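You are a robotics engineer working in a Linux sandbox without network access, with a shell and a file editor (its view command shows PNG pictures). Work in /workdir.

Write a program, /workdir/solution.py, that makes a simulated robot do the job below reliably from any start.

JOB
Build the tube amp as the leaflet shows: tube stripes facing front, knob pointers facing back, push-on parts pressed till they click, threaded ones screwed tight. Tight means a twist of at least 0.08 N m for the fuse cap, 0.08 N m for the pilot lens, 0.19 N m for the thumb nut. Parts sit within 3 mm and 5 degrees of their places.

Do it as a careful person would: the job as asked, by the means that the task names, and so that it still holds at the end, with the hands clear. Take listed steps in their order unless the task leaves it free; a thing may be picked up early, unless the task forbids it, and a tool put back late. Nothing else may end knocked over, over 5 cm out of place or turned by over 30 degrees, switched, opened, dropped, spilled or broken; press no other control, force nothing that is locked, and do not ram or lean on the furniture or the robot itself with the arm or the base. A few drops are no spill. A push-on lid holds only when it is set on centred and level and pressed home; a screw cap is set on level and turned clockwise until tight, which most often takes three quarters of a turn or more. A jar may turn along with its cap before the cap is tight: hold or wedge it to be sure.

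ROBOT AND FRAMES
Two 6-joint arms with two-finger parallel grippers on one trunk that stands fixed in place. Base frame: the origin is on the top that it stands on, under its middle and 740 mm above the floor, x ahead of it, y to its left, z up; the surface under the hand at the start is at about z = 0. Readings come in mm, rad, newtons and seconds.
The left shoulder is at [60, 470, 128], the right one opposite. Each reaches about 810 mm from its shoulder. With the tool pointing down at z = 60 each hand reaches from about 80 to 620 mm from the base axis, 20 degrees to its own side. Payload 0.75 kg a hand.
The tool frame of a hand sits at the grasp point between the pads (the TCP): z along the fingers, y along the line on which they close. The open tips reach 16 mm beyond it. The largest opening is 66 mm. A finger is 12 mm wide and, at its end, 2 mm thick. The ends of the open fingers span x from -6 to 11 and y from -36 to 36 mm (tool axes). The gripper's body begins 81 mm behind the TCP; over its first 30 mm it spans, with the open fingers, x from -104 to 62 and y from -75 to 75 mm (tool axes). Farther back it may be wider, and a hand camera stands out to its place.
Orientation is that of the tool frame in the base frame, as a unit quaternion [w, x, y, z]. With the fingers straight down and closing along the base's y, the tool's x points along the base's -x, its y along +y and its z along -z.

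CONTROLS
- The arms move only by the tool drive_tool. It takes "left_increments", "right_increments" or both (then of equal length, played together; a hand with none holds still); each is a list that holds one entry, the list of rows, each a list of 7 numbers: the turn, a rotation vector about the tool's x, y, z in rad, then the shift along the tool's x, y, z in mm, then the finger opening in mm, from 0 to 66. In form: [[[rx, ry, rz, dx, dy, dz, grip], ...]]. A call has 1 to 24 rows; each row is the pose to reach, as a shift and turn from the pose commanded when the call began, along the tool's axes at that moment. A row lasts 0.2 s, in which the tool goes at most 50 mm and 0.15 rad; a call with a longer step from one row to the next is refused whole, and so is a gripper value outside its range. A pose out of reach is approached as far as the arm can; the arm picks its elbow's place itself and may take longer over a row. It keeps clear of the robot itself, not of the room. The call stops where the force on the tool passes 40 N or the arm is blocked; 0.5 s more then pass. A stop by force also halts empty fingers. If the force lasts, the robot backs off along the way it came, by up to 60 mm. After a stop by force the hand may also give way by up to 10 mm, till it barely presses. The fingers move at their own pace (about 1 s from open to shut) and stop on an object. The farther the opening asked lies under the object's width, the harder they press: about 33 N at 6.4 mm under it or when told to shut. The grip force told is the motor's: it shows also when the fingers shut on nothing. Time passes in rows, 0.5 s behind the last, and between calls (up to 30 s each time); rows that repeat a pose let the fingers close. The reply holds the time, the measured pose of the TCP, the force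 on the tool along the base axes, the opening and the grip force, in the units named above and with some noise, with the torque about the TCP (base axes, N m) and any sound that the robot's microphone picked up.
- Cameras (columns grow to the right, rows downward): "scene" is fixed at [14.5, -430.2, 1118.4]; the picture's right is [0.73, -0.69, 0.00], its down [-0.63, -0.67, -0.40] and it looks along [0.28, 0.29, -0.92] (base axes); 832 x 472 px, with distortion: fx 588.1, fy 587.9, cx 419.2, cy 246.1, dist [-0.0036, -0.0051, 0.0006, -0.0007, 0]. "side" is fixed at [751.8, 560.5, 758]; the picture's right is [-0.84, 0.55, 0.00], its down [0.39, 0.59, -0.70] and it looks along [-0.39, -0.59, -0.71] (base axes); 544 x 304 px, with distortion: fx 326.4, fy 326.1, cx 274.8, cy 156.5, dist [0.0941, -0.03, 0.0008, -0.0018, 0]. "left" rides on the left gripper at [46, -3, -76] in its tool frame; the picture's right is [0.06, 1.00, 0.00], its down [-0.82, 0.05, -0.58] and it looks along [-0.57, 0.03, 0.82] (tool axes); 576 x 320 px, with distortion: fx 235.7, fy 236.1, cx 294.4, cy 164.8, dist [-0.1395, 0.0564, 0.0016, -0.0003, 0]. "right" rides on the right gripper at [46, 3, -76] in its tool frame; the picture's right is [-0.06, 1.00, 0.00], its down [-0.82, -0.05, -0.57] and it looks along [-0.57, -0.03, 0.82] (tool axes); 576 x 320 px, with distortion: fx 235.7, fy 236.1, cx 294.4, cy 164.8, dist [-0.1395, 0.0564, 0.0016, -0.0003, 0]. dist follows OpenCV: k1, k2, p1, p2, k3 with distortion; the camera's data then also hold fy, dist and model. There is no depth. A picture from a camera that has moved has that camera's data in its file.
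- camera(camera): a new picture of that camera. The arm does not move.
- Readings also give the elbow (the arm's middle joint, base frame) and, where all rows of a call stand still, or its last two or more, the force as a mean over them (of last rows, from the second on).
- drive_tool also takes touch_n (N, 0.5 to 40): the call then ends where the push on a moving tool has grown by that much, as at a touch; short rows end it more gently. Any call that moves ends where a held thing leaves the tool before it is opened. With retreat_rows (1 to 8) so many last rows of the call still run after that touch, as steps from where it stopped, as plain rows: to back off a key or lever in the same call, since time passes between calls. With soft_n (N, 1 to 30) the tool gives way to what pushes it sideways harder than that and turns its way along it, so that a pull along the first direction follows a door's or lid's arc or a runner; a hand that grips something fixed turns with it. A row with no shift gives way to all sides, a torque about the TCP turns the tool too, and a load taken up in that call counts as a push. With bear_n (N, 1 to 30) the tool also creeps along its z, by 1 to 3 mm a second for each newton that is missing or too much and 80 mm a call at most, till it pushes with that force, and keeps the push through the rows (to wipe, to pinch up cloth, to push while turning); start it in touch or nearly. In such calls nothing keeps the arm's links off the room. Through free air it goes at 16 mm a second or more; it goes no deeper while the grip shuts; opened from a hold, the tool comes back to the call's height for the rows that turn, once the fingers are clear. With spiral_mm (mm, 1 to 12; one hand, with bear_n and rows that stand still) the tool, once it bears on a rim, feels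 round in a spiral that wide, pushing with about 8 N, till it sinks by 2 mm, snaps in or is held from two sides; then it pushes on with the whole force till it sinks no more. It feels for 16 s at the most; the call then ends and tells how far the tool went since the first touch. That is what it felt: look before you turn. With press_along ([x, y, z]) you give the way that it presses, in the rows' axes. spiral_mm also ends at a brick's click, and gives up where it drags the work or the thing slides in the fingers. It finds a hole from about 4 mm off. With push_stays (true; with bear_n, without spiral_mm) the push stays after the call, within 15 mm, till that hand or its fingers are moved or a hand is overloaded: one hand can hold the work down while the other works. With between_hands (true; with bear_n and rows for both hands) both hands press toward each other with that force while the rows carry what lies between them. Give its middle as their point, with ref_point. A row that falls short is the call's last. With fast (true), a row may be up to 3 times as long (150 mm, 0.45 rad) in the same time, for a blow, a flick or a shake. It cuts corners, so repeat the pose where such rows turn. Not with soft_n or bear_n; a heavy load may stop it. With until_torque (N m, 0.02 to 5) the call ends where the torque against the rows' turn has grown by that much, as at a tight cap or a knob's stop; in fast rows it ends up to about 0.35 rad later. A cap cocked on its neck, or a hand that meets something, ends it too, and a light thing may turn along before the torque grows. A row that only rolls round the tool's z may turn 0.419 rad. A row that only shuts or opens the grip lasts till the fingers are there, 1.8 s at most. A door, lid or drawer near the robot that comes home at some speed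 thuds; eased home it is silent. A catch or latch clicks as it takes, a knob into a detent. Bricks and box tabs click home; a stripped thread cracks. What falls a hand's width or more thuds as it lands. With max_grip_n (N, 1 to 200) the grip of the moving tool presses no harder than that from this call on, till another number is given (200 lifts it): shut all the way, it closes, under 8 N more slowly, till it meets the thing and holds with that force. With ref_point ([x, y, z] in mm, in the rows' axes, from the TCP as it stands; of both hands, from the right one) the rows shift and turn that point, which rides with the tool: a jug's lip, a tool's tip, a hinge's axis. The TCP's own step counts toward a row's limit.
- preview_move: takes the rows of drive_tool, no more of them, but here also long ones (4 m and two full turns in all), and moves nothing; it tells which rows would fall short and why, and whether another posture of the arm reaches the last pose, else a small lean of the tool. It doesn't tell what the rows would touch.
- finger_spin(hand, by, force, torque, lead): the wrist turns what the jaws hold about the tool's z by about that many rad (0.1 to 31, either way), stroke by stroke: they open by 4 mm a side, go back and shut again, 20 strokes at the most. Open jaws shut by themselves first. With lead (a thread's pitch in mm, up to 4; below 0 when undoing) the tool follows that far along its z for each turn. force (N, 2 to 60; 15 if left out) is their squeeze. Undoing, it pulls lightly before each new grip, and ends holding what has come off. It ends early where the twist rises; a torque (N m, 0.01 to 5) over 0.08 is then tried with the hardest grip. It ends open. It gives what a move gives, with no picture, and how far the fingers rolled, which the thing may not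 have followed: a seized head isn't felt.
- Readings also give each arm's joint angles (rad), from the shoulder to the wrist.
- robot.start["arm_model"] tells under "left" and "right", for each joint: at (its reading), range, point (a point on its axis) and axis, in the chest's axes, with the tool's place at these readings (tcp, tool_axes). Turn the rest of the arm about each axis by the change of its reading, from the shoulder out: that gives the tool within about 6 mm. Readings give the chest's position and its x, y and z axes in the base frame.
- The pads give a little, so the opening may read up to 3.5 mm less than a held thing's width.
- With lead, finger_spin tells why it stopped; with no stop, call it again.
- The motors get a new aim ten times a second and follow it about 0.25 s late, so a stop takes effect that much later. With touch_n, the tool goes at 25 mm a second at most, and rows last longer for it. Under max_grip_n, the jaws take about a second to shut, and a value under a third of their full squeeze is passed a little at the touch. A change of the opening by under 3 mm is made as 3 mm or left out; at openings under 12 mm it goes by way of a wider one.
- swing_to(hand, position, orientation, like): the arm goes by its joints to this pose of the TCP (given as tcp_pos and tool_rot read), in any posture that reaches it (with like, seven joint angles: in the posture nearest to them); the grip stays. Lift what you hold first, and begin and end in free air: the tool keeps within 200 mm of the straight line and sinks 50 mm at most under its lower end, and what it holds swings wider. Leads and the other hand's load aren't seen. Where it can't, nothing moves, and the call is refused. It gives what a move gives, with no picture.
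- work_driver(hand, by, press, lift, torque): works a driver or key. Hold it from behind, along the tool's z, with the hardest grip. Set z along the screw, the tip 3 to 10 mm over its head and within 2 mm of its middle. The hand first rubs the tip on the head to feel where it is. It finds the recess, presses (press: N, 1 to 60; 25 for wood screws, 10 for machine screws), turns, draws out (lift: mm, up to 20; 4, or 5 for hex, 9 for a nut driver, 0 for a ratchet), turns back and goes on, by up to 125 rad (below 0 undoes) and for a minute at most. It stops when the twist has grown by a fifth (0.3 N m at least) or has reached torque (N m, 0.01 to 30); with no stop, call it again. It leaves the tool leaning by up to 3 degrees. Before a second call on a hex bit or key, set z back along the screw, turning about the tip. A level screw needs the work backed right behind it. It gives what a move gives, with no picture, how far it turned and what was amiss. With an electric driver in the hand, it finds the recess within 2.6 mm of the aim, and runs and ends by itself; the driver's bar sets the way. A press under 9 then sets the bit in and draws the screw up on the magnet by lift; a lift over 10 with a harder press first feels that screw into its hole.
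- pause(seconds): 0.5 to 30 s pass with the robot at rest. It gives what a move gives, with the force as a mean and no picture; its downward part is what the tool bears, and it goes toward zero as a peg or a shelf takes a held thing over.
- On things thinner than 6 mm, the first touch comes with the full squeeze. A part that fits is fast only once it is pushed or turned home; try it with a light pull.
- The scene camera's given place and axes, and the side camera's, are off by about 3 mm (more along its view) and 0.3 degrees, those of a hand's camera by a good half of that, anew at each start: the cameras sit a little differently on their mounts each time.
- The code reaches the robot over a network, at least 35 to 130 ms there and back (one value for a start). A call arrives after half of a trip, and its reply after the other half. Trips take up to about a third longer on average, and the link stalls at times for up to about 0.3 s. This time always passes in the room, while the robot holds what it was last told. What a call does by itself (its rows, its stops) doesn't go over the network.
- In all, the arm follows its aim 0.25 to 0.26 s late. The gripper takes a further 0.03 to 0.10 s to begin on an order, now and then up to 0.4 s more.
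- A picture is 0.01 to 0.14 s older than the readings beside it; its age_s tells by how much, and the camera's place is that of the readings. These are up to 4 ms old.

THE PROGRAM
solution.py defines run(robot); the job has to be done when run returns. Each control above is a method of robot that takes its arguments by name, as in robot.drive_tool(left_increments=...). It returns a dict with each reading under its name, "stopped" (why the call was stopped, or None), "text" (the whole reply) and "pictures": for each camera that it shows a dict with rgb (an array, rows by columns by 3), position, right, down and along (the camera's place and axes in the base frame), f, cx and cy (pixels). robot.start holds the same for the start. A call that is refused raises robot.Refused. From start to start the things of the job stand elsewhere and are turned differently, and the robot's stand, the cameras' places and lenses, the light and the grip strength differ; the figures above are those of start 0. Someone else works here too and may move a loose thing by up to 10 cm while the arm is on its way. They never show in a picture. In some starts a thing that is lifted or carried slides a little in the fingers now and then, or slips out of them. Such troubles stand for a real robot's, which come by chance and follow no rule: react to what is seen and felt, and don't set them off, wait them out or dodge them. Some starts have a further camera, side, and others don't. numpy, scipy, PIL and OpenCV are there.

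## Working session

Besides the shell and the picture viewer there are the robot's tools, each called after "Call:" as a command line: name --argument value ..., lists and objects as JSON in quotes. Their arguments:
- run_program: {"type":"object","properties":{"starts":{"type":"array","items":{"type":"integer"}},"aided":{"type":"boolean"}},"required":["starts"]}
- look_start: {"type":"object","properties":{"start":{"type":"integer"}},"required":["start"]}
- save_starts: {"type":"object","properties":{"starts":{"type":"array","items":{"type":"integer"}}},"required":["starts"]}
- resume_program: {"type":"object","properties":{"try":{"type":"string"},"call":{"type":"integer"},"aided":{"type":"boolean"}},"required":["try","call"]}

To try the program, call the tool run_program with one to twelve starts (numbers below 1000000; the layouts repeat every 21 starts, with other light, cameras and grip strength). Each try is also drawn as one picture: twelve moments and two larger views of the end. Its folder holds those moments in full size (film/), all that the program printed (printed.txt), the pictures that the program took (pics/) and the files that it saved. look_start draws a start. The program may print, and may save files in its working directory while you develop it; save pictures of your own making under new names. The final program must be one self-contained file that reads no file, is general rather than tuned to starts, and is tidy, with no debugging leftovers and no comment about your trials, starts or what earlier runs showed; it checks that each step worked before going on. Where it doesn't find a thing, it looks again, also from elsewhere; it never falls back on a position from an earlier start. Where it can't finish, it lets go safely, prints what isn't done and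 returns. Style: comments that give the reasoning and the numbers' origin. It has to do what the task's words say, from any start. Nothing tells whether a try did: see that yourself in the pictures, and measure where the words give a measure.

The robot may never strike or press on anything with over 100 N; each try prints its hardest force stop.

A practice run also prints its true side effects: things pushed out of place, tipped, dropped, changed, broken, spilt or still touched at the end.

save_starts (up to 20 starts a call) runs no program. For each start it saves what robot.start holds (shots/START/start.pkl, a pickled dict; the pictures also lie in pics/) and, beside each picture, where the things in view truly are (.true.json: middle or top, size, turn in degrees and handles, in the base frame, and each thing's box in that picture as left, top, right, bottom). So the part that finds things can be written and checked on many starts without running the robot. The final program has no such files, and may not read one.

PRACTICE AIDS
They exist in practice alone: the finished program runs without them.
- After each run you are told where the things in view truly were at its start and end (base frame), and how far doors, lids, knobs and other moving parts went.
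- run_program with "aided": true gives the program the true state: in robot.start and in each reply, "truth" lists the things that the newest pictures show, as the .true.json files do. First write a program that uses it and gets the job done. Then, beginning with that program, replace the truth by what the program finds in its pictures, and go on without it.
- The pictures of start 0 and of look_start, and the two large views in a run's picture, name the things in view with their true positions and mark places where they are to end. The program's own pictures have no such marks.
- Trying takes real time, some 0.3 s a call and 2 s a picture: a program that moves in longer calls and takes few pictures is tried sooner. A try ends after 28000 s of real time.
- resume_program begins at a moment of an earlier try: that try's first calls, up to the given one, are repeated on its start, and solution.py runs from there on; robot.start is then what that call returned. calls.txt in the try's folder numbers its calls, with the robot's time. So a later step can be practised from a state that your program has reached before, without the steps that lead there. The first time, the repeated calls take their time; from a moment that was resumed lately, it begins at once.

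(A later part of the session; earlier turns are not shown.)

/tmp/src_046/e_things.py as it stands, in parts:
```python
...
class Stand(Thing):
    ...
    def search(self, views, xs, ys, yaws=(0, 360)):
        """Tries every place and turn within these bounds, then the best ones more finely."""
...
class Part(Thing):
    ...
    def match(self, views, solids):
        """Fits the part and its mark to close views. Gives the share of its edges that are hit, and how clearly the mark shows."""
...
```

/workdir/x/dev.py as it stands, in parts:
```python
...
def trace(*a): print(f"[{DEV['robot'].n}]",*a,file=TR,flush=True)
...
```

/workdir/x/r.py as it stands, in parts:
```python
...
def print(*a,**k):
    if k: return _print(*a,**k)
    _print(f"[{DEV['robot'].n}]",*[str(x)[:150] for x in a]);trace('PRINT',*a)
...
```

```bash
cd /workdir && cat src/e_arm.py
```

```text
# ------------------------------------------------------------------------------------------------
# An arm: where it truly is, and how to get it where it should be
# ------------------------------------------------------------------------------------------------

# A joint comes to rest this far behind its command (friction) and this far below it (weight).
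FRICTION = np.array([2.7, 15.0, 6.0, 2.5, 3.2, 3.4]) * 1e-3
SAG = np.array([0.0, 14.0, 5.0, 0.0, 3.0, 0.0]) * 1e-3
STIFFNESS = np.array([170, 220, 390, 62, 150, 20]) * 1e3  # N mm per rad, from pushing on the chassis
# What the readings leave open, as standard deviations: the joints' zeros, the twist of the arm's stand
# against the chassis as the scene camera has placed it, and the twist of the camera on its mount.
ERROR_SIZES = np.r_[rad([0.8, 0.5, 0.7, 2.0, 2.5, 3.0]), rad([0.2, 0.2, 0.6]), 6, 6, 1, rad([0.17] * 3), 1.3, 1.3, 1.8]
VIEW_ERROR = spread(0.08, 0.25)  # what these errors leave unexplained of a camera's pose
SOLID = 15.0  # N: the hand has come down on something, for friction alone reads up to about 11
ROW_TURN, ROW_SHIFT, ROWS = 0.14, 46.0, 20  # under drive_tool's limits, and a call stays under half a turn


class Ear:
    """Counts the push fits that are heard snapping home, less those that are heard popping out."""

    def __init__(self):
        self.clicks = 0

    def listen(self, reply):
        for sounds in reply["text"].split("heard:")[1:]:
            self.clicks += sounds.split("\n")[0].count("snap") - sounds.split("\n")[0].count("pop")
        return reply


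class Arm:
    """Joint angles here are those read; poses are true ones, as far as the pictures have taught the errors."""

    def __init__(self, robot, side, ear):
        self.robot, self.side, self.ear = robot, side, ear
        model = robot.start["arm_model"][side]
        self.shoulder = np.add(robot.start["chest position"], model["point"][1])
        self.errors, self.doubt = np.zeros(18), np.diag(ERROR_SIZES ** 2)
        self.opening, self.part = FULL_OPENING, None
        self.note(robot.start)
        self.command, self.friction = self.joints - SAG, np.zeros(6)  # the latter: how far the command leads each joint
        self.lens = View(robot.start["pictures"][side])
        self.nominal_mount = inv(joint_frames(self.shoulder, self.joints)[-1]) @ self.lens.frame

    def note(self, reply):
        """Takes over the readings of a reply."""
        w, *xyz = reply[self.side + "_tool_rot"]
        self.joints = solve_joints(self.shoulder, pose(reply[self.side + "_tcp_pos"], Rotation.from_quat([*xyz, w]).as_matrix()))
        self.width, self.bearing = reply[self.side + "_width"], reply[self.side + "_ft_force"][2]

    @property
    def stand(self):
        return pose(self.shoulder) @ nudged(np.eye(4), self.errors[6:12]) @ pose(-self.shoulder)

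    @property
    def mount(self):
        return self.nominal_mount @ nudged(np.eye(4), self.errors[12:])

    @property
    def tool(self):
        return self.tool_at(self.joints)

    def tool_at(self, joints):
        return self.stand @ joint_frames(self.shoulder, joints + self.errors[:6])[-1]

    def joints_for(self, tool):
        return solve_joints(self.shoulder, inv(self.stand) @ tool) - self.errors[:6]

    def error_slopes(self, joints=None):
        """How each error twists the camera."""
        joints = self.joints if joints is None else joints
        tool = self.tool_at(joints)
        camera = tool @ self.mount
        return np.hstack([carried(place_of(camera) - place_of(tool)) @ jacobian(self.shoulder, joints + self.errors[:6]),
                          carried(place_of(camera) - self.shoulder), np.kron(np.eye(2), camera[:3, :3])])

    def picture(self):
        picture = self.ear.listen(self.robot.camera(camera=self.side))["pictures"][self.side]
        # The arm creeps on a little after a move, and the picture comes with the fresher reading.
        self.joints = solve_joints(self.shoulder, camera_pose(picture) @ inv(self.nominal_mount))
        view = View(picture)
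        view.joints = self.joints
        view.block_fingers(inv(self.mount), self.width)
        self.locate(view)
        return view

    def would_show(self, cameras, points):
        """For each of these poses of its camera: which points would be in the picture and clear of the fingers."""
        self.lens.block_fingers(inv(self.mount), self.opening)
        return self.lens.shows(self.lens.project(points, cameras))

    def locate(self, view):
        """Gives a view of this hand its pose, by the errors as they are known now."""
        slopes = self.error_slopes(view.joints)
        view.frame, view.doubt = self.tool_at(view.joints) @ self.mount, slopes @ self.doubt @ slopes.T + VIEW_ERROR

    def drive(self, rows, **options):
        """Plays rows of turn and shift with the fingers' present order. Gives why it stopped, if it did."""
        rows = np.c_[rows, np.full(len(rows), self.opening)]
        reply = self.ear.listen(self.robot.drive_tool(**{self.side + "_increments": [rows.tolist()]}, **options))
        self.note(reply)
        stopped = reply["stopped"] or ("a pose is out of reach" if "out of reach" in reply["text"] else None)
        if stopped:
            self.command, self.friction = self.joints, np.clip(SAG, -FRICTION, FRICTION)  # a stop sets the command to the reading
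        return stopped

    def strain(self, joints, force, point):
        """How far the command must lead the soft joints for the tool's point to push straight down with this force.
        A command that merely lies lower would also push sideways, and so tilt the part or slide the chassis."""
        lever = self.tool_at(joints)[:3, :3] @ point
        return -force * np.r_[np.cross(lever, Z), Z] @ jacobian(self.shoulder, joints + self.errors[:6]) / STIFFNESS

    def follow(self, path, rest=0, force=0.0, point=(0, 0, 0), pace=ROW_SHIFT, **options):
        """Moves through these joint angles, leading each joint by its friction, and pushing down if a force is given.
        The command goes at most `pace` mm a row and stands still for `rest` rows at the end."""
        leads = [self.friction]
        for step in np.diff(np.vstack([self.joints, path]), axis=0):
            # A step of a tenth of the friction isn't worth turning the lead round, which is itself that uncertain.
            leads.append(np.clip(leads[-1] + 10 * step, -FRICTION, FRICTION))
        strains = np.array([self.strain(joints, force, point) for joints in path]) if force else 0
        commands = np.vstack([self.command, np.add(path, leads[1:]) - SAG + strains])
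        while True:
            poses = joint_frames(self.shoulder, commands)[-1]
            steps = twist_between(poses[:-1], poses[1:])
            long = np.flatnonzero((norm(steps[:, :3], axis=1) > ROW_TURN) | (norm(steps[:, 3:], axis=1) > pace))
            if not len(long):
                break
            commands = np.insert(commands, long + 1, (commands[long] + commands[long + 1]) / 2, axis=0)
        poses = np.concatenate([poses] + [poses[-1:]] * rest)
        for first in range(0, len(poses) - 1, ROWS):
            rows = inv(poses[first]) @ poses[first + 1:first + 1 + ROWS]
            stopped = self.drive(np.c_[rotation_vector(rows[:, :3, :3]), place_of(rows)], **options)
            if stopped:
                return stopped
        self.command, self.friction = commands[-1], leads[-1]
        if not force:  # in free air the readings show where the command truly lies
            self.friction = 0.7 * self.friction + 0.3 * np.clip(self.command + SAG - self.joints, -FRICTION, FRICTION)
            self.command = self.joints + self.friction - SAG
        return None

    def line(self, goal, step):
        """Joint angles along the straight line to a pose."""
        twist = twist_between(self.tool, goal)
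        count = int(np.ceil(max(norm(twist[3:]) / step, norm(twist[:3]) / 0.1, 1e-6)))
        path = self.joints_for(nudged(self.tool, np.linspace(0, 1, count + 1)[1:, None] * twist))
        if joint_slack(path).min() < -0.1 or np.abs(np.diff(np.vstack([self.joints, path]), axis=0)).max() > 1.0:
            raise Trouble(f"the {self.side} arm can't go straight there")
        return path

    def glide(self, goal, step=12.0, **options):
        return self.follow(self.line(goal, step), **options)

    def settle(self, goal, point=(0, 0, 0), across=1.2, upright=1.8):
        """Goes straight to a pose and corrects till a point of the tool is within these mm of its place.
        Each move ends about 1 mm off by chance, so finer limits only mean more tries."""
        def miss():
            return (apply(self.tool, [point]) - apply(goal, [point]))[0]

        for _ in range(4):
            off, bearing = miss(), self.bearing
            if norm(off[:2]) < across and abs(off[2]) < upright and norm(twist_between(self.tool, goal)[:3]) < rad(1):
                return
            # The shoulder has the most friction, and leaving the height as it is mostly spares it a reversal.
            stopped = self.glide(shift(z=off[2] * (abs(off[2]) < upright)) @ goal, rest=1)
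            if stopped:
                raise Trouble(f"the {self.side} arm was stopped: {stopped}")
            # Against something solid each correction adds some 8 N.
            if miss()[2] > upright and self.bearing > max(bearing + 5, SOLID):
                self.relax()
                raise Trouble(f"the {self.side} hand has come down on something")
        if norm(miss()[:2]) > 4.5 or abs(miss()[2]) > 10:
            raise Trouble(f"the {self.side} arm does not get to its place")

    def relax(self):
        """Takes the push off, and stays where it is."""
        self.friction = np.zeros(6)
        self.follow([self.joints], pace=15)

    def feel_for_hole(self, radius):
        """Bears down lightly and feels round for the hole that a held part has missed."""
        self.drive(np.zeros((2, 6)), bear_n=8, spiral_mm=radius, press_along=(-self.tool[2, :3]).tolist())
        self.command, self.friction = self.joints, np.clip(SAG, -FRICTION, FRICTION)

    def set_fingers(self, opening):
        self.opening = float(np.clip(opening, 0, FULL_OPENING))
        self.drive(np.zeros((1, 6)))
```

```bash
cd /workdir && cat src/g_plan.py
```

```text
# ------------------------------------------------------------------------------------------------
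# Choosing arm and grasp, and a place to set a part down on where no one grasp will do
# ------------------------------------------------------------------------------------------------

HOVER = 14.0  # how far a part or the finger tips stay above what they are to meet, till a picture has been taken
PUSH_GAP = 3.0  # how far behind a part the tips come down to push it


@dataclass
class Move:
    cost: float
    arm: Arm
    grasp: np.ndarray  # the tool's pose in the part's frame
    seat: Seat
    spin: np.ndarray  # the part's pose in the seat's frame
    stroke: float = 0.0  # how far the hand can then turn it clockwise


def rise_for(kind, frame, tools):
    """How far the open hand must go up for its tips to clear a part in this pose."""
    top = (apply(frame, kind.spheres[:, :3])[:, 2] + kind.spheres[:, 3]).max()
    return top + HOVER - (place_of(tools) + TIP * axis_of(tools))[..., 2]


def strokes(costs):
    """For each grasp: through how many spins the hand can turn on clockwise."""
    free, steps = np.isfinite(costs), 0
    for step in range(1, costs.shape[-1]):
        free = free & np.isfinite(np.roll(costs, step, -1))
        steps = steps + free
    return steps


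def links(first, second):
    """The cost of one grasp in two poses, by the part's spin in the second: spins x arms x grips x grasp's spins."""
    return np.array([first + np.roll(second, -spin, -1) for spin in range(first.shape[-1])])


def levelling(frame):
    """The spin about its axis from which grasps are tabled for a part in this pose, so that some close level."""
    return turn(Z, np.arctan2(-frame[2, 1], -frame[2, 0]) * (abs(frame[2, 2]) < 0.98))


class Planner:
    def __init__(self, cell):
        self.cell = cell
        self.snags = []  # the tool's poses where the present step has gone wrong before

    def shyness(self, tools):
        """A cost for being placed and turned like one of the snags, so that the next try is another one."""
        twists = [twist_between(snag, tools) / [0.6, 0.6, 0.6, 25, 25, 100] for snag in self.snags]
        return sum(1.5 * np.exp(-(twist ** 2).sum(-1)) for twist in twists)

    def costs(self, part, frame, depth=0.0, wanted=True, grasps=None):
        """What each grasp of the part in this pose costs, by arm, grip and spin. The cost is infinite where an arm
        can't come straight down to it. It grows with the hand's tilt, near things and joint limits, for
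        a stretched arm, whose height is hard to set, and where a neighbour hides the part from the camera."""
        cell, kind = self.cell, part.kind
        grasps = kind.grasps if grasps is None else grasps
        tools = frame @ grasps
        tilt, slant = angle_between(axis_of(tools), -Z), np.abs(tools[..., 2, 1])
        costs, solids = np.full((2, *tilt.shape), np.inf), cell.furniture + cell.things([part])
        for arm, cost, chosen in zip(cell.arms, costs, np.broadcast_to(wanted & (tilt < rad(68)) & (slant < 0.55), costs.shape)):
            heights = np.array([0, 0.3, 1])[:, None] * np.maximum(rise_for(kind, frame, tools[chosen]), depth + HOVER)
            joints = arm.joints_for(shift(z=heights) @ tools[chosen])
            slack, gap = joint_slack(joints).min(0), np.zeros(chosen.sum())
            free = (slack > 0) & (np.ptp(joints, axis=0).max(-1) < 1)
            for stage in joints[::-1]:
                gap[free] = cell.gaps(arm, stage[free], kind.opening, solids)
                free &= gap > 1
            cost[chosen] = np.where(free, 0.5 * (tilt[chosen] / rad(45)) ** 2 + (slant[chosen] / 0.35) ** 2
                                    + np.maximum(1 - gap / 6, 0) ** 2 + np.maximum(1 - slack / 0.2, 0) ** 2
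                                    + np.maximum(2.1 - 2 * joints[0, :, 2], 0) ** 2, np.inf)
        if not depth:
            core = apply(frame, [kind.core * Z])[0]
            eyes = place_of(shift(z=rise_for(kind, frame, tools)) @ tools @ cell.arms[0].mount)
            costs += 2 * np.any([solid.hides(eyes, core) for solid in solids if solid.half.min() > 5 and solid.distance(core) > 0], 0)
        off_middle = 0 if kind.round else np.abs(grasps[..., 0, 3]) / 150  # the guard would hang askew
        return costs + off_middle + self.shyness(tools)

    def ease(self, part, frame):
        """The cost of the best grasp of the part in this pose."""
        return self.costs(part, frame @ levelling(frame)).min()

    def seat_costs(self, part, seat, frame):
        """The costs in a socket count double, and a thread wants long strokes. Also gives those, in rad."""
        costs = 2 * self.costs(part, frame, seat.depth * (part.seat is None))
        # A camera that looks along a long part's axis sees neither its lower end nor how it leans.
        sights = apply(part.kind.grasps, [place_of(self.cell.arms[0].mount)])[..., 0, :]
        costs += (part.kind.height > 30) * 1.5 * np.maximum(1 - np.hypot(sights[..., 0], sights[..., 1]) / 60, 0)
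        turns = strokes(costs) * 2 * np.pi / part.kind.spins
        return costs + seat.threaded * 2.5 / (turns + 0.3), turns

    def best(self, part, costs, seat, spins, turns=None):
        """The cheapest move among the links with these spins."""
        kind, costs = part.kind, costs[spins]
        costs = costs + self.cell.random.uniform(0, 0.05, costs.shape)  # so that a second try differs from the first
        spin, arm, grip, around = np.unravel_index(costs.argmin(), costs.shape)
        stroke = 0 if turns is None else turns[arm, grip, (around + spins[spin]) % kind.spins]
        return Move(costs.min(), self.cell.arms[arm], kind.grasps[grip, around], seat, kind.spun(spins[spin]), stroke)

    def stopovers(self, part, pitch):
        """Free places for setting the part down with its axis at this angle from the vertical."""
        cell, kind, others = self.cell, part.kind, self.cell.obstacles([part])
        rings = [] if pitch else [ring for ring in cell.rings(kind) if kind.fits_among(cell.loose_solids([part]), ring.frame, 1)]
        if not pitch and kind.sections[0][2] < 0.3 * kind.core:  # it doesn't stand safely on its stem
            return rings
        places = cell.places(FIELD_X, FIELD_Y)
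        reach = np.ones((int(kind.size / 2) + 3,) * 2)
        flat = cv2.erode(places[..., 2], reach) == cv2.dilate(places[..., 2], reach)
        places = places[::4, ::4][(flat & (places[..., 2] < PLATE))[::4, ::4]]
        room = np.min([solid.distance(places + 15 * Z) for solid in others], 0)
        out = np.array([norm(places - arm.shoulder, axis=1) for arm in cell.arms])
        merits = np.where((room > kind.size * np.sin(pitch) + 30) & (out.min(0) > 250), np.minimum(room, 90) - out.max(0) / 10, -np.inf)
        frames, yaws = [], np.arange(0, 360, 60 if np.sin(pitch) > 0.1 else 360)
        while np.isfinite(merits).any() and len(frames) < max(6 * len(yaws), 10):
            place = places[merits.argmax()]
            merits[norm(places - place, axis=1) < 80] = -np.inf
            rests = turn(Z, rad(yaws + 30 * (len(frames) % 12 == 6))) @ turn(Y, pitch)
            frames += list(pose(place + kind.rest_height(pitch) * Z) @ rests @ shift(z=-kind.core))
        return rings + [Seat(kind, None, frame) for frame in frames]

    def plan(self, part, seat):
        """The next move: to the seat if a good grasp fits both ends, else to where the part can be taken anew."""
        kind, spins, level = part.kind, np.arange(part.kind.spins), levelling(part.frame)
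        here = self.costs(part, part.frame @ level)
        there, turns = self.seat_costs(part, seat, seat.frame @ level)
        move = self.best(part, links(here, there), seat, spins[:1] if kind.marked else spins, turns)
        move.cost = move.cost if part.oriented else np.inf

        wanted = np.isfinite(here + np.zeros_like(there)).any(-1, keepdims=True) | np.isfinite(there).any(-1, keepdims=True)
        # Upright is best. What is upside down and hemmed in may first have to go to a freer place as it is.
        upright = np.full(here.shape, np.inf)
        for pitch, enough in ((0, 3), (np.pi / 2, 8), (angle_between(axis_of(part.frame), Z), 99)):
            for stop in self.stopovers(part, pitch) if move.cost > enough else ():
                between = self.costs(part, stop.frame, stop.depth, wanted)
                onward = links(there, between).min((1, 2, 3))
                if not part.oriented:  # the mark must come round to the other side
                    onward = 4 + (stop.frame @ kind.spun(spins))[:, :3, 1] @ (part.frame @ level)[:3, 1] + 6 * pitch
                # Where two moves won't do either, the part should get upright, or to where it can be set upright.
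                upright = upright if pitch else np.minimum(upright, between)
                detour = 20 + 3 * pitch + min(links(upright, between).min(), 5) / 2 + self.cell.random.uniform(0, 0.5)
                onward = np.minimum(onward if kind.marked else np.full(kind.spins, onward.min()), detour)
                way = self.best(part, links(here, between) + 1.5 + onward[:, None, None, None], stop, spins)
                move = min(move, way, key=lambda option: option.cost)
        if np.isinf(move.cost):
            raise Trouble(f"no way is found to bring the {kind.name} to its place")
        move.grasp, move.spin = level @ move.grasp, (level if move.seat is seat else np.eye(4)) @ move.spin @ inv(level)
        return move

    def plan_aside(self, arm):
        """The move that sets the held part down as it is now held: best where it came from, unless that is a seat of the chassis."""
        part, moves = arm.part, []
        spins = part.kind.spun(np.arange(part.kind.spins))
        stops = [(50 * (part.origin in self.cell.seats), part.origin)]
        stops += [(1 + pitch, stop) for pitch in (0, np.pi / 2) for stop in self.stopovers(part, pitch)]
        for handicap, stop in stops:
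            costs = self.costs(part, stop.frame, stop.depth, grasps=spins[None] @ inv(part.hold))[self.cell.arms.index(arm), 0]
            moves.append(Move(handicap + costs.min(), arm, inv(part.hold), stop, spins[costs.argmin()]))
        return min(moves, key=lambda move: move.cost)

    def plan_stroke(self, part):
        """The grasp from which a threaded part can best be turned on."""
        costs, turns = self.seat_costs(part, part.seat, part.frame)
        move = self.best(part, costs[None], part.seat, [0], turns)
        if np.isinf(move.cost):
            raise Trouble(f"no arm can turn the {part.kind.name}")
        return move

    def plan_press(self, part, opening):
        """The pose in which the finger tips best stand on top of a seated part. Gives arm, pose and the point of touch."""
        cell, leans = self.cell, rad(np.arange(-60, 61, 10))
        points = np.array([(PAD - 6 * np.sign(lean), 0, TIP) for lean in leans])  # a leaning tip stands on its lower edge
        tools = (part.seat.frame @ shift(z=part.kind.height) @ turn(Z, rad(np.arange(0, 360, 15)))[:, None]
                 @ turn(Y, leans) @ HAND_DOWN @ pose(-points))
        options = []
        for arm in cell.arms:
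            joints = arm.joints_for(shift(z=[0, 2 * HOVER])[:, None, None] @ tools)
            slack = joint_slack(joints).min(0)
            for at in zip(*np.nonzero(slack > 0)):
                gap = cell.gaps(arm, joints[0][at], opening, cell.furniture + cell.things([part]))
                cost = 2 * leans[at[1]] ** 2 + max(1 - gap / 8, 0) ** 2 + max(1 - slack[at] / 0.3, 0) ** 2 + self.shyness(tools[at])
                options += [(cost, arm, tools[at], points[at[1]])] * bool(gap > 1)
        if not options:
            raise Trouble(f"no arm can press on the {part.kind.name}")
        return min(options, key=lambda option: option[0])[1:]

    def pushes(self, part, floor):
        """Ways and lengths by which the part can slide to where it is easier to take, the best first."""
        kind, (x, y, z) = part.kind, axis_of(part.frame)
        others = self.cell.obstacles([part]) + [board.solids()[0] for board in self.cell.boards if floor < BOARD_TOP]
        lengths, options = np.arange(0, 91, 5), []
        for step in range(8):
            way = turn(Z, np.arctan2(y, x) + step * np.pi / 4)[:3, 0]
            gaps = clearance(others, apply(pose(np.outer(lengths, way)) @ part.frame, kind.spheres[:, :3]), kind.spheres[:, 3])
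            level = self.cell.floors(part.core + np.outer(lengths + 5, way))[:, 2] == floor  # it must not fall off a board
            rolls = abs(z) < 0.2 and step % 4 > 0  # pushed from the side, what lies flat may roll anywhere
            for length in lengths[np.cumprod(level & (gaps > min(gaps[0], 1) - 1.5)) > 0][3::3]:
                ease = max(self.ease(part, pose(slid * way) @ part.frame) for slid in (length - 4, length + 2))
                # Where no push promises a grasp, any one at least makes the part lie differently.
                options.append((min(ease, self.cell.random.uniform(20, 25)) + length / 100 + 3 * rolls, way, length))
        return [option[1:] for option in sorted(options, key=lambda option: option[0])]

    def plan_push(self, part):
        """A push with the shut finger tips that frees a wedged part. Gives the arm, the tool's first pose and the shift."""
        cell, arm, fingers = self.cell, self.cell.nearest_arm(part.core), hand_spheres(0)[:2 * len(FINGER_SPHERES)]
        x, y, floor = cell.floors(part.core[None])[0]
        solids, backs = cell.furniture + cell.things([part]), np.arange(8, part.kind.size + 40, 1.5)
        for way, length in self.pushes(part, floor)[:20]:
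            # The hand's spin, its lean about x and y, its offset to the side and its lift are drawn at random, then round the best ones.
            draws, push = cell.random.normal(0, [2, 0.4, 0.4, 2, 8], (1200, 5)), (length + PUSH_GAP) * way
            for _ in range(4):
                # The lower the tips the better, but between a round part and a wall there is room only higher up.
                lifts = np.minimum(np.abs(draws[:, 4]), max(min(part.core[2] - floor, 16), 3))
                hands = (pose(np.outer(draws[:, 3], np.cross(Z, way)) + np.outer(lifts, Z), rotation(draws[:, 1:4] * [1, 1, 0]))
                         @ turn(Z, draws[:, 0]))
                tools = pose((x, y, floor + 6) - np.outer(backs, way))[:, None] @ hands @ HAND_DOWN @ shift(-PAD, 0, -TIP)
                back = (clearance(part.solids(), apply(tools, fingers[:, :3]), fingers[:, 3]) > PUSH_GAP).argmax(0)
                tools = tools[back, np.arange(len(draws))]
                joints = arm.joints_for(pose([0 * Z, push / 2, push, 20 * Z, 60 * Z, push + 60 * Z])[:, None] @ tools)
                free = (joint_slack(joints).min(0) > 0.05) & (np.ptp(joints, axis=0).max(-1) < 1) & (back > 0)
                gap = np.full(len(draws), -99.0)
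                gap[free] = cell.gaps(arm, joints[:, free], 0, solids).min(0)
                costs = (backs[back] / 10 + ((draws[:, 1:] / [1, 1, 6, 12]) ** 2).sum(1) + 6 * np.maximum(1 - gap / 6, 0) ** 2
                         + self.shyness(tools))
                draws = np.repeat(draws[np.argsort(costs)[:15]], 25, 0) + cell.random.normal(0, [0.15, 0.05, 0.05, 1, 1.5], (375, 5))
            if gap[costs.argmin()] > 1:
                return arm, tools[costs.argmin()], push
        raise Trouble(f"the fingers find no room at the {part.kind.name}")
```

```bash
cd /workdir && cat > t120.py <<'E'
import re,glob,sys,collections
kind=sys.argv[1] if len(sys.argv)>1 else 'shield'
rows=[]
for f in sorted(glob.glob('runs/04[0-9]_*/trace.txt')):
    cur=None
    for l in open(f):
        m=re.match(r'\[(\d+)\] PLAN (.*?) (left|right) cost ([\d.]+) tilt (\d+)/(\d+) at \[(.*?)\] to (seat|\[)',l)
        if m:
            cur=None
            if m[2]==kind and m[8]=='seat': cur=dict(run=f.split('/')[1],n=int(m[1]),arm=m[3],tilt=int(m[6]),z=float(m[7].split()[2]),feel=[],pop=0,err=None,done=None,p=None);rows.append(cur)
            continue
        if cur is None: continue
        if 'feel_for_hole' in l: cur['feel'].append(re.search(r"spiral_mm': ([\d.]+)",l)[1]+'@'+re.search(r' p\[(.*?)\]',l)[1].split()[2].split('.')[0])
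        if 'heard: pop' in l or 'pop' in l.split('heard:')[-1] and 'heard' in l: cur['pop']+=1
        if 'creep>move_to' in l and not cur['feel']: cur['p']=re.search(r' p\[(.*?)\]',l)[1]
        if 'SIGHT' in l and not cur['feel'] and 'TRUE-est' in l: cur['err']=' '.join(l.split('TRUE-est')[1].split())
        if 'SET_IN' in l: cur['done']=' '.join(l.split('SET_IN')[1].split());cur=None
rows=[r for r in rows if r['done']]
print(len(rows))
g=collections.defaultdict(list)
for r in rows: g[(r['arm'],r['tilt']//15*15)].append(r)
for k in sorted(g): v=g[k];print(k,len(v),'nofeel',sum(not r['feel'] for r in v),'one',sum(len(r['feel'])==1 for r in v),'more',sum(len(r['feel'])>1 for r in v),'pop',sum(r['pop']>0 for r in v))
for r in rows:
    if r['pop'] or len(r['feel'])>1: print(r['run'],r['n'],r['arm'],r['tilt'],r['z'],r['feel'],'POP' if r['pop'] else '',r['err'])
E
python3 t120.py; cat src/e_things.py | sed -n 1,200p
```

```text
151
('left', 15) 25 nofeel 8 one 10 more 7 pop 6
('left', 30) 15 nofeel 6 one 8 more 1 pop 3
('left', 45) 43 nofeel 7 one 25 more 11 pop 14
('left', 60) 36 nofeel 10 one 18 more 8 pop 4
('right', 15) 6 nofeel 4 one 2 more 0 pop 0
('right', 45) 24 nofeel 10 one 7 more 7 pop 8
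('right', 60) 2 nofeel 0 one 2 more 0 pop 1
040_start178 619 left 45 31.8 ['2@96'] POP [ 0. -0.8 0.2] tilt 0/1
040_start181 574 left 60 31.3 ['2@97', '3@96', '3@89'] POP [-0.7 0.6 0.1] tilt 0/0
040_start181 683 right 45 51.8 ['2@122'] POP [-0.7 0.7 0.3] tilt 0/0
040_start181 889 right 45 31.8 ['3@99', '3@100', '4@92'] POP [-0.2 0.8 0.1] tilt 0/0
040_start181 975 right 45 31.8 ['2@101'] POP [-0.6 0.8 0.3] tilt 1/0
040_start181 1027 right 45 31.8 ['2@94'] POP [-1.3 0.3 0.3] tilt 1/0
040_start181 1082 right 60 31.3 ['2@89'] POP [-1.6 -0.4 0.9] tilt 0/0
040_start188 627 left 45 51.8 ['2@125', '3@117'] POP [ 1.4 -2.4 -0.2] tilt 1/1
040_start191 626 right 45 51.8 ['3@116'] POP [-0.9 0.5 -1. ] tilt 0/0
040_start191 683 left 45 51.8 ['3@116'] POP [-2.8 -0.4 -0.1] tilt 1/0
042_start181 530 left 15 42.4 ['1@105', '1@105', '1@105', '1.5@105', '1.5@105', '1@105']  [-0.6 0.3 -0.1] tilt 1/0
042_start181 1161 right 45 31.8 ['1@102', '1@102', '1.5@102', '1.5@101', '1@100', '1@101', '1.5@100', '1.5@100', '1@99', '1@100', '2@99'] POP [-0.2 0.4 0.4] tilt 0/0
043_start193 573 left 45 41.8 ['1.5@112', '2@104']  [-2.1 -0.8 0.6] tilt 2/2
043_start193 636 left 15 42.4 ['1.5@115', '1.5@107']  [-2. -1.2 -0.8] tilt 0/0
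043_start194 546 left 15 47.6 ['1.5@107'] POP [-0. -1.5 -0.2] tilt 0/0
043_start194 601 left 15 52.4 ['1.5@123', '2@121'] POP [ 0.3 -0.6 1. ] tilt 0/0
043_start196 688 left 45 51.8 ['1.5@123', '2@123', '3@116']  [-0.8 0.9 0.7] tilt 0/0
043_start196 795 left 30 52.2 ['1.5@123'] POP [-0. 0.4 -0.5] tilt 1/0
043_start196 876 left 60 41.2 ['1.5@167', '2@166'] POP [-1.1 0.7 0.1] tilt 0/0
043_start196 985 left 30 37.8 [] POP [-0.2 1. 0.1] tilt 1/1
043_start197 721 left 60 31.3 ['1.5@94', '2@87']  [-1.7 -0.5 -0. ] tilt 0/0
043_start199 500 right 45 41.8 ['1.5@112', '2@104']  [0. 0.2 0.6] tilt 2/2
043_start202 599 left 30 52.2 ['1.5@123', '2@116']  [-0.6 -0.4 0.2] tilt 0/0
043_start209 530 left 60 51.2 ['1.5@121', '2@112']  [-0.2 -1.4 0.1] tilt 3/0
043_start209 586 left 60 51.2 ['1.5@121', '2@121', '3@113']  [ 0.2 0.2 -0.4] tilt 1/1
044_start211 671 left 60 31.2 ['1.5@101', '2@94']  [-0.3 2.1 0.5] tilt 1/1
044_start213 746 left 15 42.4 ['1.5@111', '2@113', '3@100'] POP [-0. 1. -0.3] tilt 0/0
044_start216 677 right 45 41.8 ['1.5@112', '2@113']  [-0.9 0.3 0.8] tilt 0/2
044_start217 660 left 45 51.8 ['1.5@124', '2@123', '3@115'] POP [ 0.3 0.5 -0.4] tilt 0/1
044_start221 578 left 45 41.8 ['1.5@113', '1.5@105']  [0.4 2.9 0.6] tilt 3/1
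044_start230 602 left 60 51.2 ['1.5@123', '1.5@123', '2@122', '3@117'] POP [-0.9 -1.3 -0.2] tilt 1/0
044_start230 824 left 45 41.8 ['1.5@114', '2@114', '3@114', '3@105', '3@104'] POP [ 0.4 -1.4 0. ] tilt 1/0
044_start230 930 left 45 31.8 ['1.5@96'] POP [ 0. -0.6 0.8] tilt 1/0
045_start210 690 left 45 51.8 ['1.5@123'] POP [-0.1 -0.5 0.5] tilt 1/1
045_start222 615 left 15 52.4 ['1.5@125', '2@116', '2@116'] POP [ 0.6 -0.3 0.3] tilt 1/1
045_start222 784 left 45 51.8 ['1.5@125', '2@123'] POP [-0.4 -1.2 0.1] tilt 1/0
045_start222 862 left 45 51.8 ['1.5@112'] POP [ 0. -1.1 -0.6] tilt 0/0
045_start222 922 left 45 48.2 ['1.5@116', '1.5@109'] POP [ 0.1 -1.3 0.1] tilt 0/0
045_start224 957 left 15 52.4 ['1.5@114', '2@113'] POP [-0.6 1.4 0. ] tilt 1/0
045_start225 583 left 30 52.2 ['1.5@124'] POP [-0.1 -0.1 0. ] tilt 0/1
045_start226 703 left 45 51.8 ['1.5@125', '2@122'] POP [-1. -1.2 0.2] tilt 0/0
045_start226 788 left 45 31.8 ['1.5@90'] POP [-0.7 -0.6 0.5] tilt 0/0
045_start228 848 right 45 51.8 ['1.5@123', '2@123', '3@115'] POP [-0.3 0.1 0.1] tilt 0/0
046_start228 587 right 45 51.8 ['2@122', '3@114'] POP [-1.1 1.8 -0.5] tilt 0/0
046_start228 684 left 45 41.8 ['1.5@105'] POP [-0.6 1.1 -0.1] tilt 3/1
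046_start229 650 left 45 51.8 ['1.5@124', '2@124', '3@121'] POP [-0.1 -1.7 0.3] tilt 0/0
046_start232 680 left 60 31.2 ['1.5@102', '2@101'] POP [0.5 0.5 0.1] tilt 0/1
046_start234 745 left 15 32.4 ['1.5@104', '1.5@96'] POP [ 0.7 1.7 -0. ] tilt 0/0
046_start235 769 right 45 31.8 ['1.5@102', '2@95']  [-1.5 0.1 -0.2] tilt 1/1
046_start236 648 left 45 51.8 ['1.5@124', '2@116']  [ 0.1 -1.4 -0.3] tilt 0/0


# ------------------------------------------------------------------------------------------------
# Things: finding them in pictures and keeping track of them
# ------------------------------------------------------------------------------------------------

MODEL_ERROR = spread(0.3, 0.15)  # edges are never quite where a model has them
SIZE_ERROR = 0.015  # blur makes dark things look smaller and light ones larger, and so misleads on their distance
FAINT_MARK, CLEAR_MARK = 0.35, 0.6  # seen from in front a mark scores 0.65 to 0.8; seen from the side it scores less and misleads


def grid(xs, ys, step):
    """Rows and columns of points on the table."""
    return np.stack(np.meshgrid(np.arange(xs[0], xs[1] + 1e-6, step), np.arange(ys[0], ys[1] + 1e-6, step), [0.0]), -1)[:, :, 0]


class Thing:
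    """Something rigid, with its pose and the covariance of that pose's twist."""

    def __init__(self, shape, body, frame=None, doubt=None):
        self.shape, self.body, self.frame, self.doubt = shape, body, frame, doubt

    def solids(self):
        return [] if self.frame is None else [solid.moved(self.frame) for solid in self.body]

    def refine(self, view, solids, view_doubt=None):
        """A Kalman update from one picture. Gives the share of the thing's marks that were hit, or None if it isn't in view."""
        lever = carried(place_of(self.frame) - view.eye)
        outer = lever @ (view.doubt if view_doubt is None else view_doubt) @ lever.T + MODEL_ERROR
        sight = np.r_[0, 0, 0, place_of(self.frame) - view.eye]
        outer += np.outer(sight, sight) * SIZE_ERROR ** 2
        prior = 2 * (self.doubt + outer)
        found = fit(view, self.shape, self.frame, prior, solids)
        if found is not None and found.share >= 0.5:
            twist, noise = found.alone(self.frame, prior)
            gain = self.doubt @ inv(self.doubt + noise + outer)
            self.frame, self.doubt = nudged(self.frame, gain @ twist), (np.eye(6) - gain) @ self.doubt
        return found and found.share


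class Stand(Thing):
    """The chassis, a board or the leaflet: it stands flat on the table and may slide when it is pushed."""

    def covers(self, points):
        """Whether these points lie over or under its body."""
        return self.solids()[0].distance(points * [1, 1, 0] + BOARD_TOP / 2 * Z) < 0

    def search(self, views, xs, ys, yaws=(0, 360)):
        """Tries every place and turn within these bounds, then the best ones more finely."""
        def best(places, yaws, blur):
            results = []
            for yaw in yaws:
                scores = evidence(views, self.shape, pose(places) @ turn(Z, yaw), np.ones((len(views), len(places))), blur)
                results.append((scores.max(), yaw, places[scores.argmax()]))
            return sorted(results, key=lambda result: -result[0])

        rough, near = best(grid(xs, ys, 8).reshape(-1, 3), rad(np.arange(*yaws, 4)), 2.0), grid((-8, 8), (-8, 8), 2).reshape(-1, 3)
        score, yaw, place = max((best(place + near, yaw + rad(np.arange(-3, 3.1)), 1.0)[0] for _, yaw, place in rough[:8]),
                                key=lambda result: result[0])
        self.frame, self.doubt = pose(place) @ turn(Z, yaw), spread((0.02, 0.02, 1.5), (6, 6, 0.1))
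        return score


@dataclass(eq=False)
class Kind:
    name: str
    count: int
    board: int  # on which of the two it is laid out
    core: float  # the height of a point deep in the part ...
    paint: str  # ... that shows this paint from every side
    sections: tuple  # its bulk as cylinders: z from, z to, radius
    rests: tuple  # the angles of its axis from the vertical at which it can lie
    grips: tuple  # where along it the fingers may take it
    width: float  # between the fingers
    clutter: float = 0.96  # the most that rings, shadows and glints score as this part in close pictures
    twin: str = ""  # what it may be taken for from afar

    def __post_init__(self):
        self.shape = SHAPES[self.name]
        self.round = isinstance(self.shape, Turned)
        self.body = [cylinder(0, 0, (low, high), radius) for low, high, radius in self.sections] if self.round else [GUARD_BODY]
        self.height = self.sections[-1][1]
        self.marked = self.round and self.shape.mark is not None
        self.size = max(self.core, self.height - self.core, self.sections[-1][2])
        # Spheres that fill it: rows of x, y, z and radius.
        if self.round:
            rows = []
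            for low, high, radius in self.sections:
                small = min(radius, (high - low) / 2)
                around = np.unique((ring(0, 0, 0, radius - small, count=8)[:, :2]).round(3), axis=0)
                rows += [(*at, z, small) for z in np.linspace(low + small, high - small, int((high - low - 1) / small)) for at in around]
            self.spheres = np.array(rows)
        else:
            self.spheres = np.array([(x, y, 4, 4) for x in np.linspace(-114, 114, 20) for y in (-19, 0, 19)])
        # The tool's poses on it, by grip and by spin about its axis. A grip is a place on the part, a lean of the
        # hand about the line on which the fingers close, and a depth between the fingers.
        places = [h * Z for h in self.grips] if self.round else [(x, 0, 4) for x in self.grips]
        ways = list(itertools.product(places, range(-150, 151, 15)))
        if self.round and self.height < 40:  # where a small part stands on its head, the tips must stay off the table
            ways += itertools.product([(self.height - 11) * Z], range(135, 226, 15))
        grips = np.array([pose(place) @ turn(Y, rad(lean)) @ HAND_DOWN @ shift(-PAD, 0, -depth) for place, lean in ways for depth in (5, 10)])
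        self.opening, self.spins = self.width + 10, 36 if self.round else 2
        hand = hand_spheres(self.opening)
        grips = grips[clearance(self.body, apply(grips, hand[:, :3]), hand[:, 3]) > 2.5]
        self.grasps = self.spun(np.arange(self.spins)) @ grips[:, None]

    def spun(self, steps):
        return turn(Z, steps * 2 * np.pi / self.spins)

    def flipped(self, frames):
        """These poses with the part's ends swapped."""
        return frames @ shift(z=self.height) @ turn(X, np.pi)

    def fits_among(self, solids, frames, slack):
        """Whether a part in these poses is clear of the solids."""
        return clearance(solids, apply(frames, self.spheres[:, :3]), self.spheres[:, 3]) > -slack

    def rest_height(self, pitch):
        """How high the core is when the part rests on a flat top at this angle."""
        return max((self.core - z) * np.cos(pitch) + radius * np.sin(pitch) for low, high, radius in self.sections for z in (low, high))


# In the order of the search: what is told apart most easily comes first and then stands in the way of mistakes.
ANY_WAY = (0, 60, 90, 120, 150, 180)
LEANING = (0, 70, 90, 110)  # a long part that has toppled may lean on a ring with either end
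KINDS = {kind.name: kind for kind in (
    Kind("shield", 3, 0, 31, "red", ((0, 62, 14.8),), (0, 90, 180), (50, 40, 30), 28.6),
    Kind("capacitor", 2, 0, 38, "blue", ((0, 76, 13.6),), (0, 90, 180), (64, 52, 38), 27.2),
    Kind("thumb nut", 2, 1, 9, "brass", ((0, 4, 7), (4, 14, 12.8)), (0, 90, 180), (9, 11), 25.6),
    Kind("guard", 1, 1, 8, "grey", ((0, 8, 118),), (0,), (-50, -25, 0, 25, 50), 46),
    Kind("rectifier", 1, 0, 56, "dark", ((0, 14, 9), (14, 34, 16), (34, 85, 14.4)), LEANING, (62, 52, 44), 28.8, twin="power tube"),
    Kind("power tube", 2, 0, 60, "dark", ((0, 14, 9), (14, 34, 16), (34, 93, 14.4)), LEANING, (70, 58, 44), 28.8, twin="rectifier"),
    Kind("small tube", 3, 0, 46, "grey", ((0, 7, 6), (7, 55, 10.5)), LEANING, (38, 30), 21),
    Kind("knob", 3, 1, 11, "grey", ((0, 18, 11.5),), (0, 95, 180), (9, 12), 21.4, clutter=1.2),
    Kind("pilot lens", 1, 1, 15, "green", ((0, 7, 6), (7, 18, 11.7), (18, 24.6, 5)), ANY_WAY, (12.5,), 23.4, 0.88, "fuse cap"),
    Kind("fuse cap", 1, 1, 28, "grey", ((0, 21.3, 3), (21.3, 35, 12.1)), ANY_WAY[1:], (28,), 24.2, twin="pilot lens"),
)}


class Part(Thing):
    def __init__(self, kind, frame):
        super().__init__(kind.shape, kind.body, frame, spread(4, 2))
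        self.kind = kind
        self.sure = False  # whether close pictures have shown that it is of this kind ...
        self.checked = False  # ... and, since the last trouble, where it is
        self.hold = None  # its pose in the tool's frame while it is held
        self.seat = None  # where it has been set in on the chassis
        self.origin = None  # the seat or place that it was last taken from

    @property
    def core(self):
        return place_of(self.frame) + self.kind.core * axis_of(self.frame)

    @property
    def oriented(self):
        """Whether its turn about its axis is known, as far as that matters."""
        return not self.kind.marked or isinstance(self.shape, Marked)

    @property
    def load(self):
        """Its spheres in the axes of the tool that holds it."""
        return np.c_[apply(self.hold, self.kind.spheres[:, :3]), self.kind.spheres[:, 3]]

    def refine(self, view, solids, view_doubt=None):
        """Only the mark tells how a round part is turned about its axis; without it the fit drifts round by degrees."""
        before, share = self.frame, super().refine(view, solids, view_doubt)
        if isinstance(self.shape, Marked) and not self.shape.shows(apply(inv(before), [view.eye])[0]):
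            self.frame = self.frame @ turn(Z, -yaw_of(inv(before) @ self.frame))
        return share

    def taken_for(self, kind):
        """A part of another kind in its place."""
        return Part(kind, self.frame @ shift(z=self.kind.core - kind.core))

    def straighten(self):
        """What stands or lies nearly straight does so exactly: the table tells that better than the pictures."""
        axis = axis_of(self.frame)
        for rest in (Z, -Z, unit(axis * [1, 1, 0])):
            if angle_between(axis, rest) < rad(4):
                self.frame = aligned(self.frame @ shift(z=self.kind.core), rest) @ shift(z=-self.kind.core)

    def move(self, frame):
        turned = np.kron(np.eye(2), frame[:3, :3] @ self.frame[:3, :3].T)
        self.frame, self.doubt = frame, turned @ self.doubt @ turned.T

    def loosen(self, degrees, mm, frame=None):
        """Allows for a turn and a shift that no picture has shown yet: about the core, or along the axes of a frame."""
        frame = pose(self.core) if frame is None else frame
        lever = carried(place_of(self.frame - frame)) @ np.kron(np.eye(2), frame[:3, :3])
        self.doubt = self.doubt + lever @ spread(degrees, mm) @ lever.T

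    def find_mark(self, views, solids):
        """Turns the pose about the part's axis till the stripe or pointer meets the pictures'. Gives how well it does, up to 1."""
        shape = self.kind.shape
        frames = self.frame @ turn(Z, rad(np.arange(0, 360, 2)))
        total, count = 0, 0.3
        for view in views:
            uv, across = view.normals(shape.mark, inv(frames) @ view.frame)
            seen = shape.facing_mark(apply(inv(frames), [view.eye])[:, 0]) > 0.3
            seen &= view.sees(apply(frames, shape.mark[:, :3]), solids).all(1)
```

```bash
cd /workdir && sed -n 200,340p src/e_things.py; grep -n -i -A8 "shield" src/d_shapes.py | head -60
```

```text
            seen &= view.sees(apply(frames, shape.mark[:, :3]), solids).all(1)
            # Both of its edges must be there, for one alone may be a highlight's.
            total += seen * view.agreement(view.slopes(0.8), uv, across, shape.mark[:, 6]).reshape(len(frames), 2, -1).mean(2).min(1)
            count += seen
        best = np.argmax(total / count)
        if (total / count)[best] > FAINT_MARK:
            self.frame, self.shape = frames[best], Marked(shape)
            self.doubt[:3, :3] += np.outer(axis_of(self.frame), axis_of(self.frame)) * rad(3) ** 2
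        return (total / count)[best]

    def match(self, views, solids):
        """Fits the part and its mark to close views. Gives the share of its edges that are hit, and how clearly the mark shows."""
        self.shape = self.kind.shape
        share = np.median([self.refine(view, solids) or 0 for view in views])
        mark = self.find_mark(views, solids) if self.kind.marked else 1
        if isinstance(self.shape, Marked):
            for view in views:
                self.refine(view, solids)
        return share, mark


@dataclass(eq=False)
class Seat:
    """Where a part is to go: a socket of the chassis, a ring of a board, or just a place on the table."""
    kind: Kind
    stand: Stand
    spot: np.ndarray  # the part's pose in the stand's frame once it is home
    rims: tuple = ()  # how high above home it is where it has to get past an edge, from the top down
    play: float = 0.0  # how high it stays till it is pressed or screwed home
    threaded: bool = False
    part: Part = None
    fast: bool = False

    @property
    def depth(self):
        return max(self.rims, default=0)

    @property
    def filled(self):
        return self.part is not None and self.part.seat is self

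    @property
    def frame(self):
        return self.spot if self.stand is None else self.stand.frame @ self.spot

    def holds(self, frames):
        """Whether a part in these poses stands in it, if only loosely or on its head."""
        frames = np.where(frames[..., 2:3, 2:3] > 0, frames, self.kind.flipped(frames))
        x, y, z = np.moveaxis(place_of(inv(self.frame) @ frames), -1, 0)
        return (np.hypot(x, y) < 6) & (z > -6) & (z < self.depth + 4) & (axis_of(frames)[..., 2] > 0.85)


def chassis_seats(chassis):
    """The leaflet's steps 2 to 9, in its order. Heights are those of the part's lower end: at home, and at each edge that it must get past."""
    rows = [("fuse cap", [FUSE_AT], 57.7, [FUSE_TOP], 4, True),
            ("pilot lens", [LENS_AT], 59, [LENS_TOP], 4, True),
            ("knob", KNOBS_AT, 59, [SHAFT_TOP], 1, False),
            ("small tube", SMALL_AT, 58.5, [SMALL_TOP], 1, False),
            ("shield", SMALL_AT, 56, [110, SMALL_TOP], 2, False),
            ("capacitor", CLAMPS_AT, 56, [CLAMP_TOP], 1, False),
            ("power tube", OCTALS_AT[:2], 57, [OCTAL_TOP], 1, False),
            ("rectifier", OCTALS_AT[2:], 57, [OCTAL_TOP], 1, False),
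            ("guard", [(0, 0)], POST_TOP, [STUD_TOP], 0, False),
            ("thumb nut", POSTS_AT, 168, [STUD_TOP], 4, True)]
    return [Seat(KINDS[name], chassis, shift(*at, home), tuple(np.subtract(rims, home)), play, threaded)
            for name, places, home, rims, play, threaded in rows for at in places]


def evidence(views, shape, frames, weights, blur):
    """The likeness over all views. A view counts by its weight; what few views show counts less."""
    total, count = np.zeros(len(frames)), np.full(len(frames), 0.3)
    for view, weight in zip(views, weights):
        some = weight > 0
        if some.any():
            score, share = likeness(view, shape, frames[some], blur)
            total[some] += weight[some] * share * score
            count[some] += weight[some] * share
    return total / count


def view_weights(views, points, solids):
    """How much each view tells about each point: nothing if it is hidden or far, and less from beyond 300 mm."""
    big, weights = [solid for solid in solids if solid.half.min() > 12], []
    for view in views:
        weight = np.minimum(300 / norm(points - view.eye, axis=-1), 1) ** 2
        weight[weight < 0.45] = 0
        weight[weight > 0] *= view.sees(points[weight > 0], big)
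        weights.append(weight)
    return np.array(weights)


def promising(kind, views, cores, weights):
    """How promising each place for a core is: all views should show its paint there, among edges of every direction."""
    total = 0
    for view, weight in zip(views, weights):
        slopes, scale = view.slopes(1.3).astype(np.float32), min(0.5 * kind.size, 12) * view.focal[0] / 300
        xx, xy, yy = (cv2.GaussianBlur(slopes[..., i] * slopes[..., j], (0, 0), scale) for i, j in ((0, 0), (0, 1), (1, 1)))
        corner = np.sqrt(np.maximum(xx + yy - (kind.size < 30) * np.hypot(xx - yy, 2 * xy), 0))  # a long part's edges are parallel
        painted = cv2.GaussianBlur((view.paints >> PAINTS.index(kind.paint) & 1).astype(np.float32), (0, 0), 2)
        total = total + weight * view.lookup(corner * (0.15 + painted ** 2), view.project(cores))
    return total / (weights.sum(0) + 0.5)


def seek(kind, views, places, weights, solids, sockets, guesses, random):
    """Seeks parts of a kind that rest on a grid of places or near one of the guessed poses. They are clear of the solids,
    or stand in one of the sockets. The weights are those of view_weights for the places. Gives scores and poses, the best first."""
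    to_origin = shift(z=-kind.core)
    heights = np.array([kind.rest_height(pitch) for pitch in rad(kind.rests)])
    starts = [(frame @ inv(to_origin), view_weights(views, apply(frame, [kind.core * Z]), solids)[:, 0]) for frame in guesses]
    for pitch, height, promise in zip(rad(kind.rests), heights, promising(kind, views, places + heights[:, None, None, None] * Z, weights[:, None])):
        cores = places + height * Z
        promise[promise > 0] *= clearance(solids, cores[promise > 0][:, None], 0) > 3
        promise *= promise >= 0.6 * cv2.dilate(promise, np.ones((9, 9)))  # so that one bold thing can't take all tries
        best = np.unravel_index(np.argsort(-promise, None)[:min(int(6000 / kind.size), np.count_nonzero(promise))], promise.shape)
        turns = 1 if kind.round and np.sin(pitch) < 0.01 else int(kind.size)
        frames = (pose(cores[best][:, None]) @ turn(Z, np.arange(turns) * 2 * np.pi / turns) @ turn(Y, pitch)).reshape(-1, 4, 4)
        tried = np.repeat(weights[:, best[0], best[1]], turns, 1)
        scores = evidence(views, kind.shape, frames @ to_origin, tried, 2.0)
        left = kind.fits_among(solids, frames @ to_origin, 6 if kind.round else 30)
        for _ in range(4 + 3 * kind.count):
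            if left.any():
                i = np.flatnonzero(left)[scores[left].argmax()]
                starts.append((frames[i], tried[:, i]))
                left &= (norm(place_of(frames) - place_of(frames[i]), axis=1) > 12) | (axis_of(frames) @ axis_of(frames[i]) < 0)
    if not starts:
        return []

    # Each start climbs by random steps that get smaller.
    frames, weights = (np.array(column) for column in zip(*starts))
    for step, blur in ((2.0, 2.0), (2.0, 2.0), (1.5, 2.0), (1.5, 1.3), (1.0, 1.3), (0.7, 1.0), (0.4, 1.0)):
        twists = random.normal(0, step * np.r_[np.array([0.7, 0.7, 1]) / kind.size, 1, 1, 0.7], (len(frames), 40, 6))
        # Along its length a long part looks much the same, the guard even from stripe to stripe.
        twists[:, 20:, 3:] += frames[:, None, :3, 2 * kind.round] * random.normal(0, step * kind.size / 12, (len(frames), 20, 1))
        twists[:, 0] = 0
        tried = nudged(frames[:, None], twists)
        scores = evidence(views, kind.shape, tried.reshape(-1, 4, 4) @ to_origin, np.repeat(weights.T, 40, 1), blur).reshape(-1, 40)
        scores -= ~np.any([kind.fits_among(solids, tried @ to_origin, 4)] + [seat.holds(tried @ to_origin) for seat in sockets], 0)
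        frames, scores = tried[np.arange(len(frames)), scores.argmax(1)], scores.max(1)
    return [(scores[i], frames[i] @ to_origin) for i in np.argsort(-scores)]


181:    "shield": Turned([(0, 14.8), (10, 14.8), (13, 14.3), (60.2, 14.3), (62, 13)], [(0, 14.8), (0, 13.5), (62, 13), (62, 6.7)],
182-                     [(60.2, 14.3)], paints=[(z, 14.3, "red") for z in (15, 31, 47)] + [(62, 10, "red"), (0, -9, "dull"), (0, 9, "dull")]),
183-    "capacitor": Turned(CAN, [(76, 10.4)], CAN, paints=[(z, 13.5, "blue") for z in (15, 38, 61)]
184-                        + [(z, radius, paint) for z, paint in ((0, "dull"), (76, "mirror")) for radius in (-5, 5)]),
185-    "power tube": octal_tube(92, "dark"),
186-    "rectifier": octal_tube(84, "orange"),
187-    "guard": Printed([rectangle(118, 23, 8, 0, 20)] + [ring(x, 0, 8, 3.6, 0, 14) for x in (-104, 104)]
188-                     + [line((x + 2.6 * side, -14 * side, 8.4), (x + 2.6 * side, 14 * side, 8.4), -1, 4)
189-                        for x in np.arange(-78, 79, GUARD_PITCH) for side in (-1, 1)]),
```

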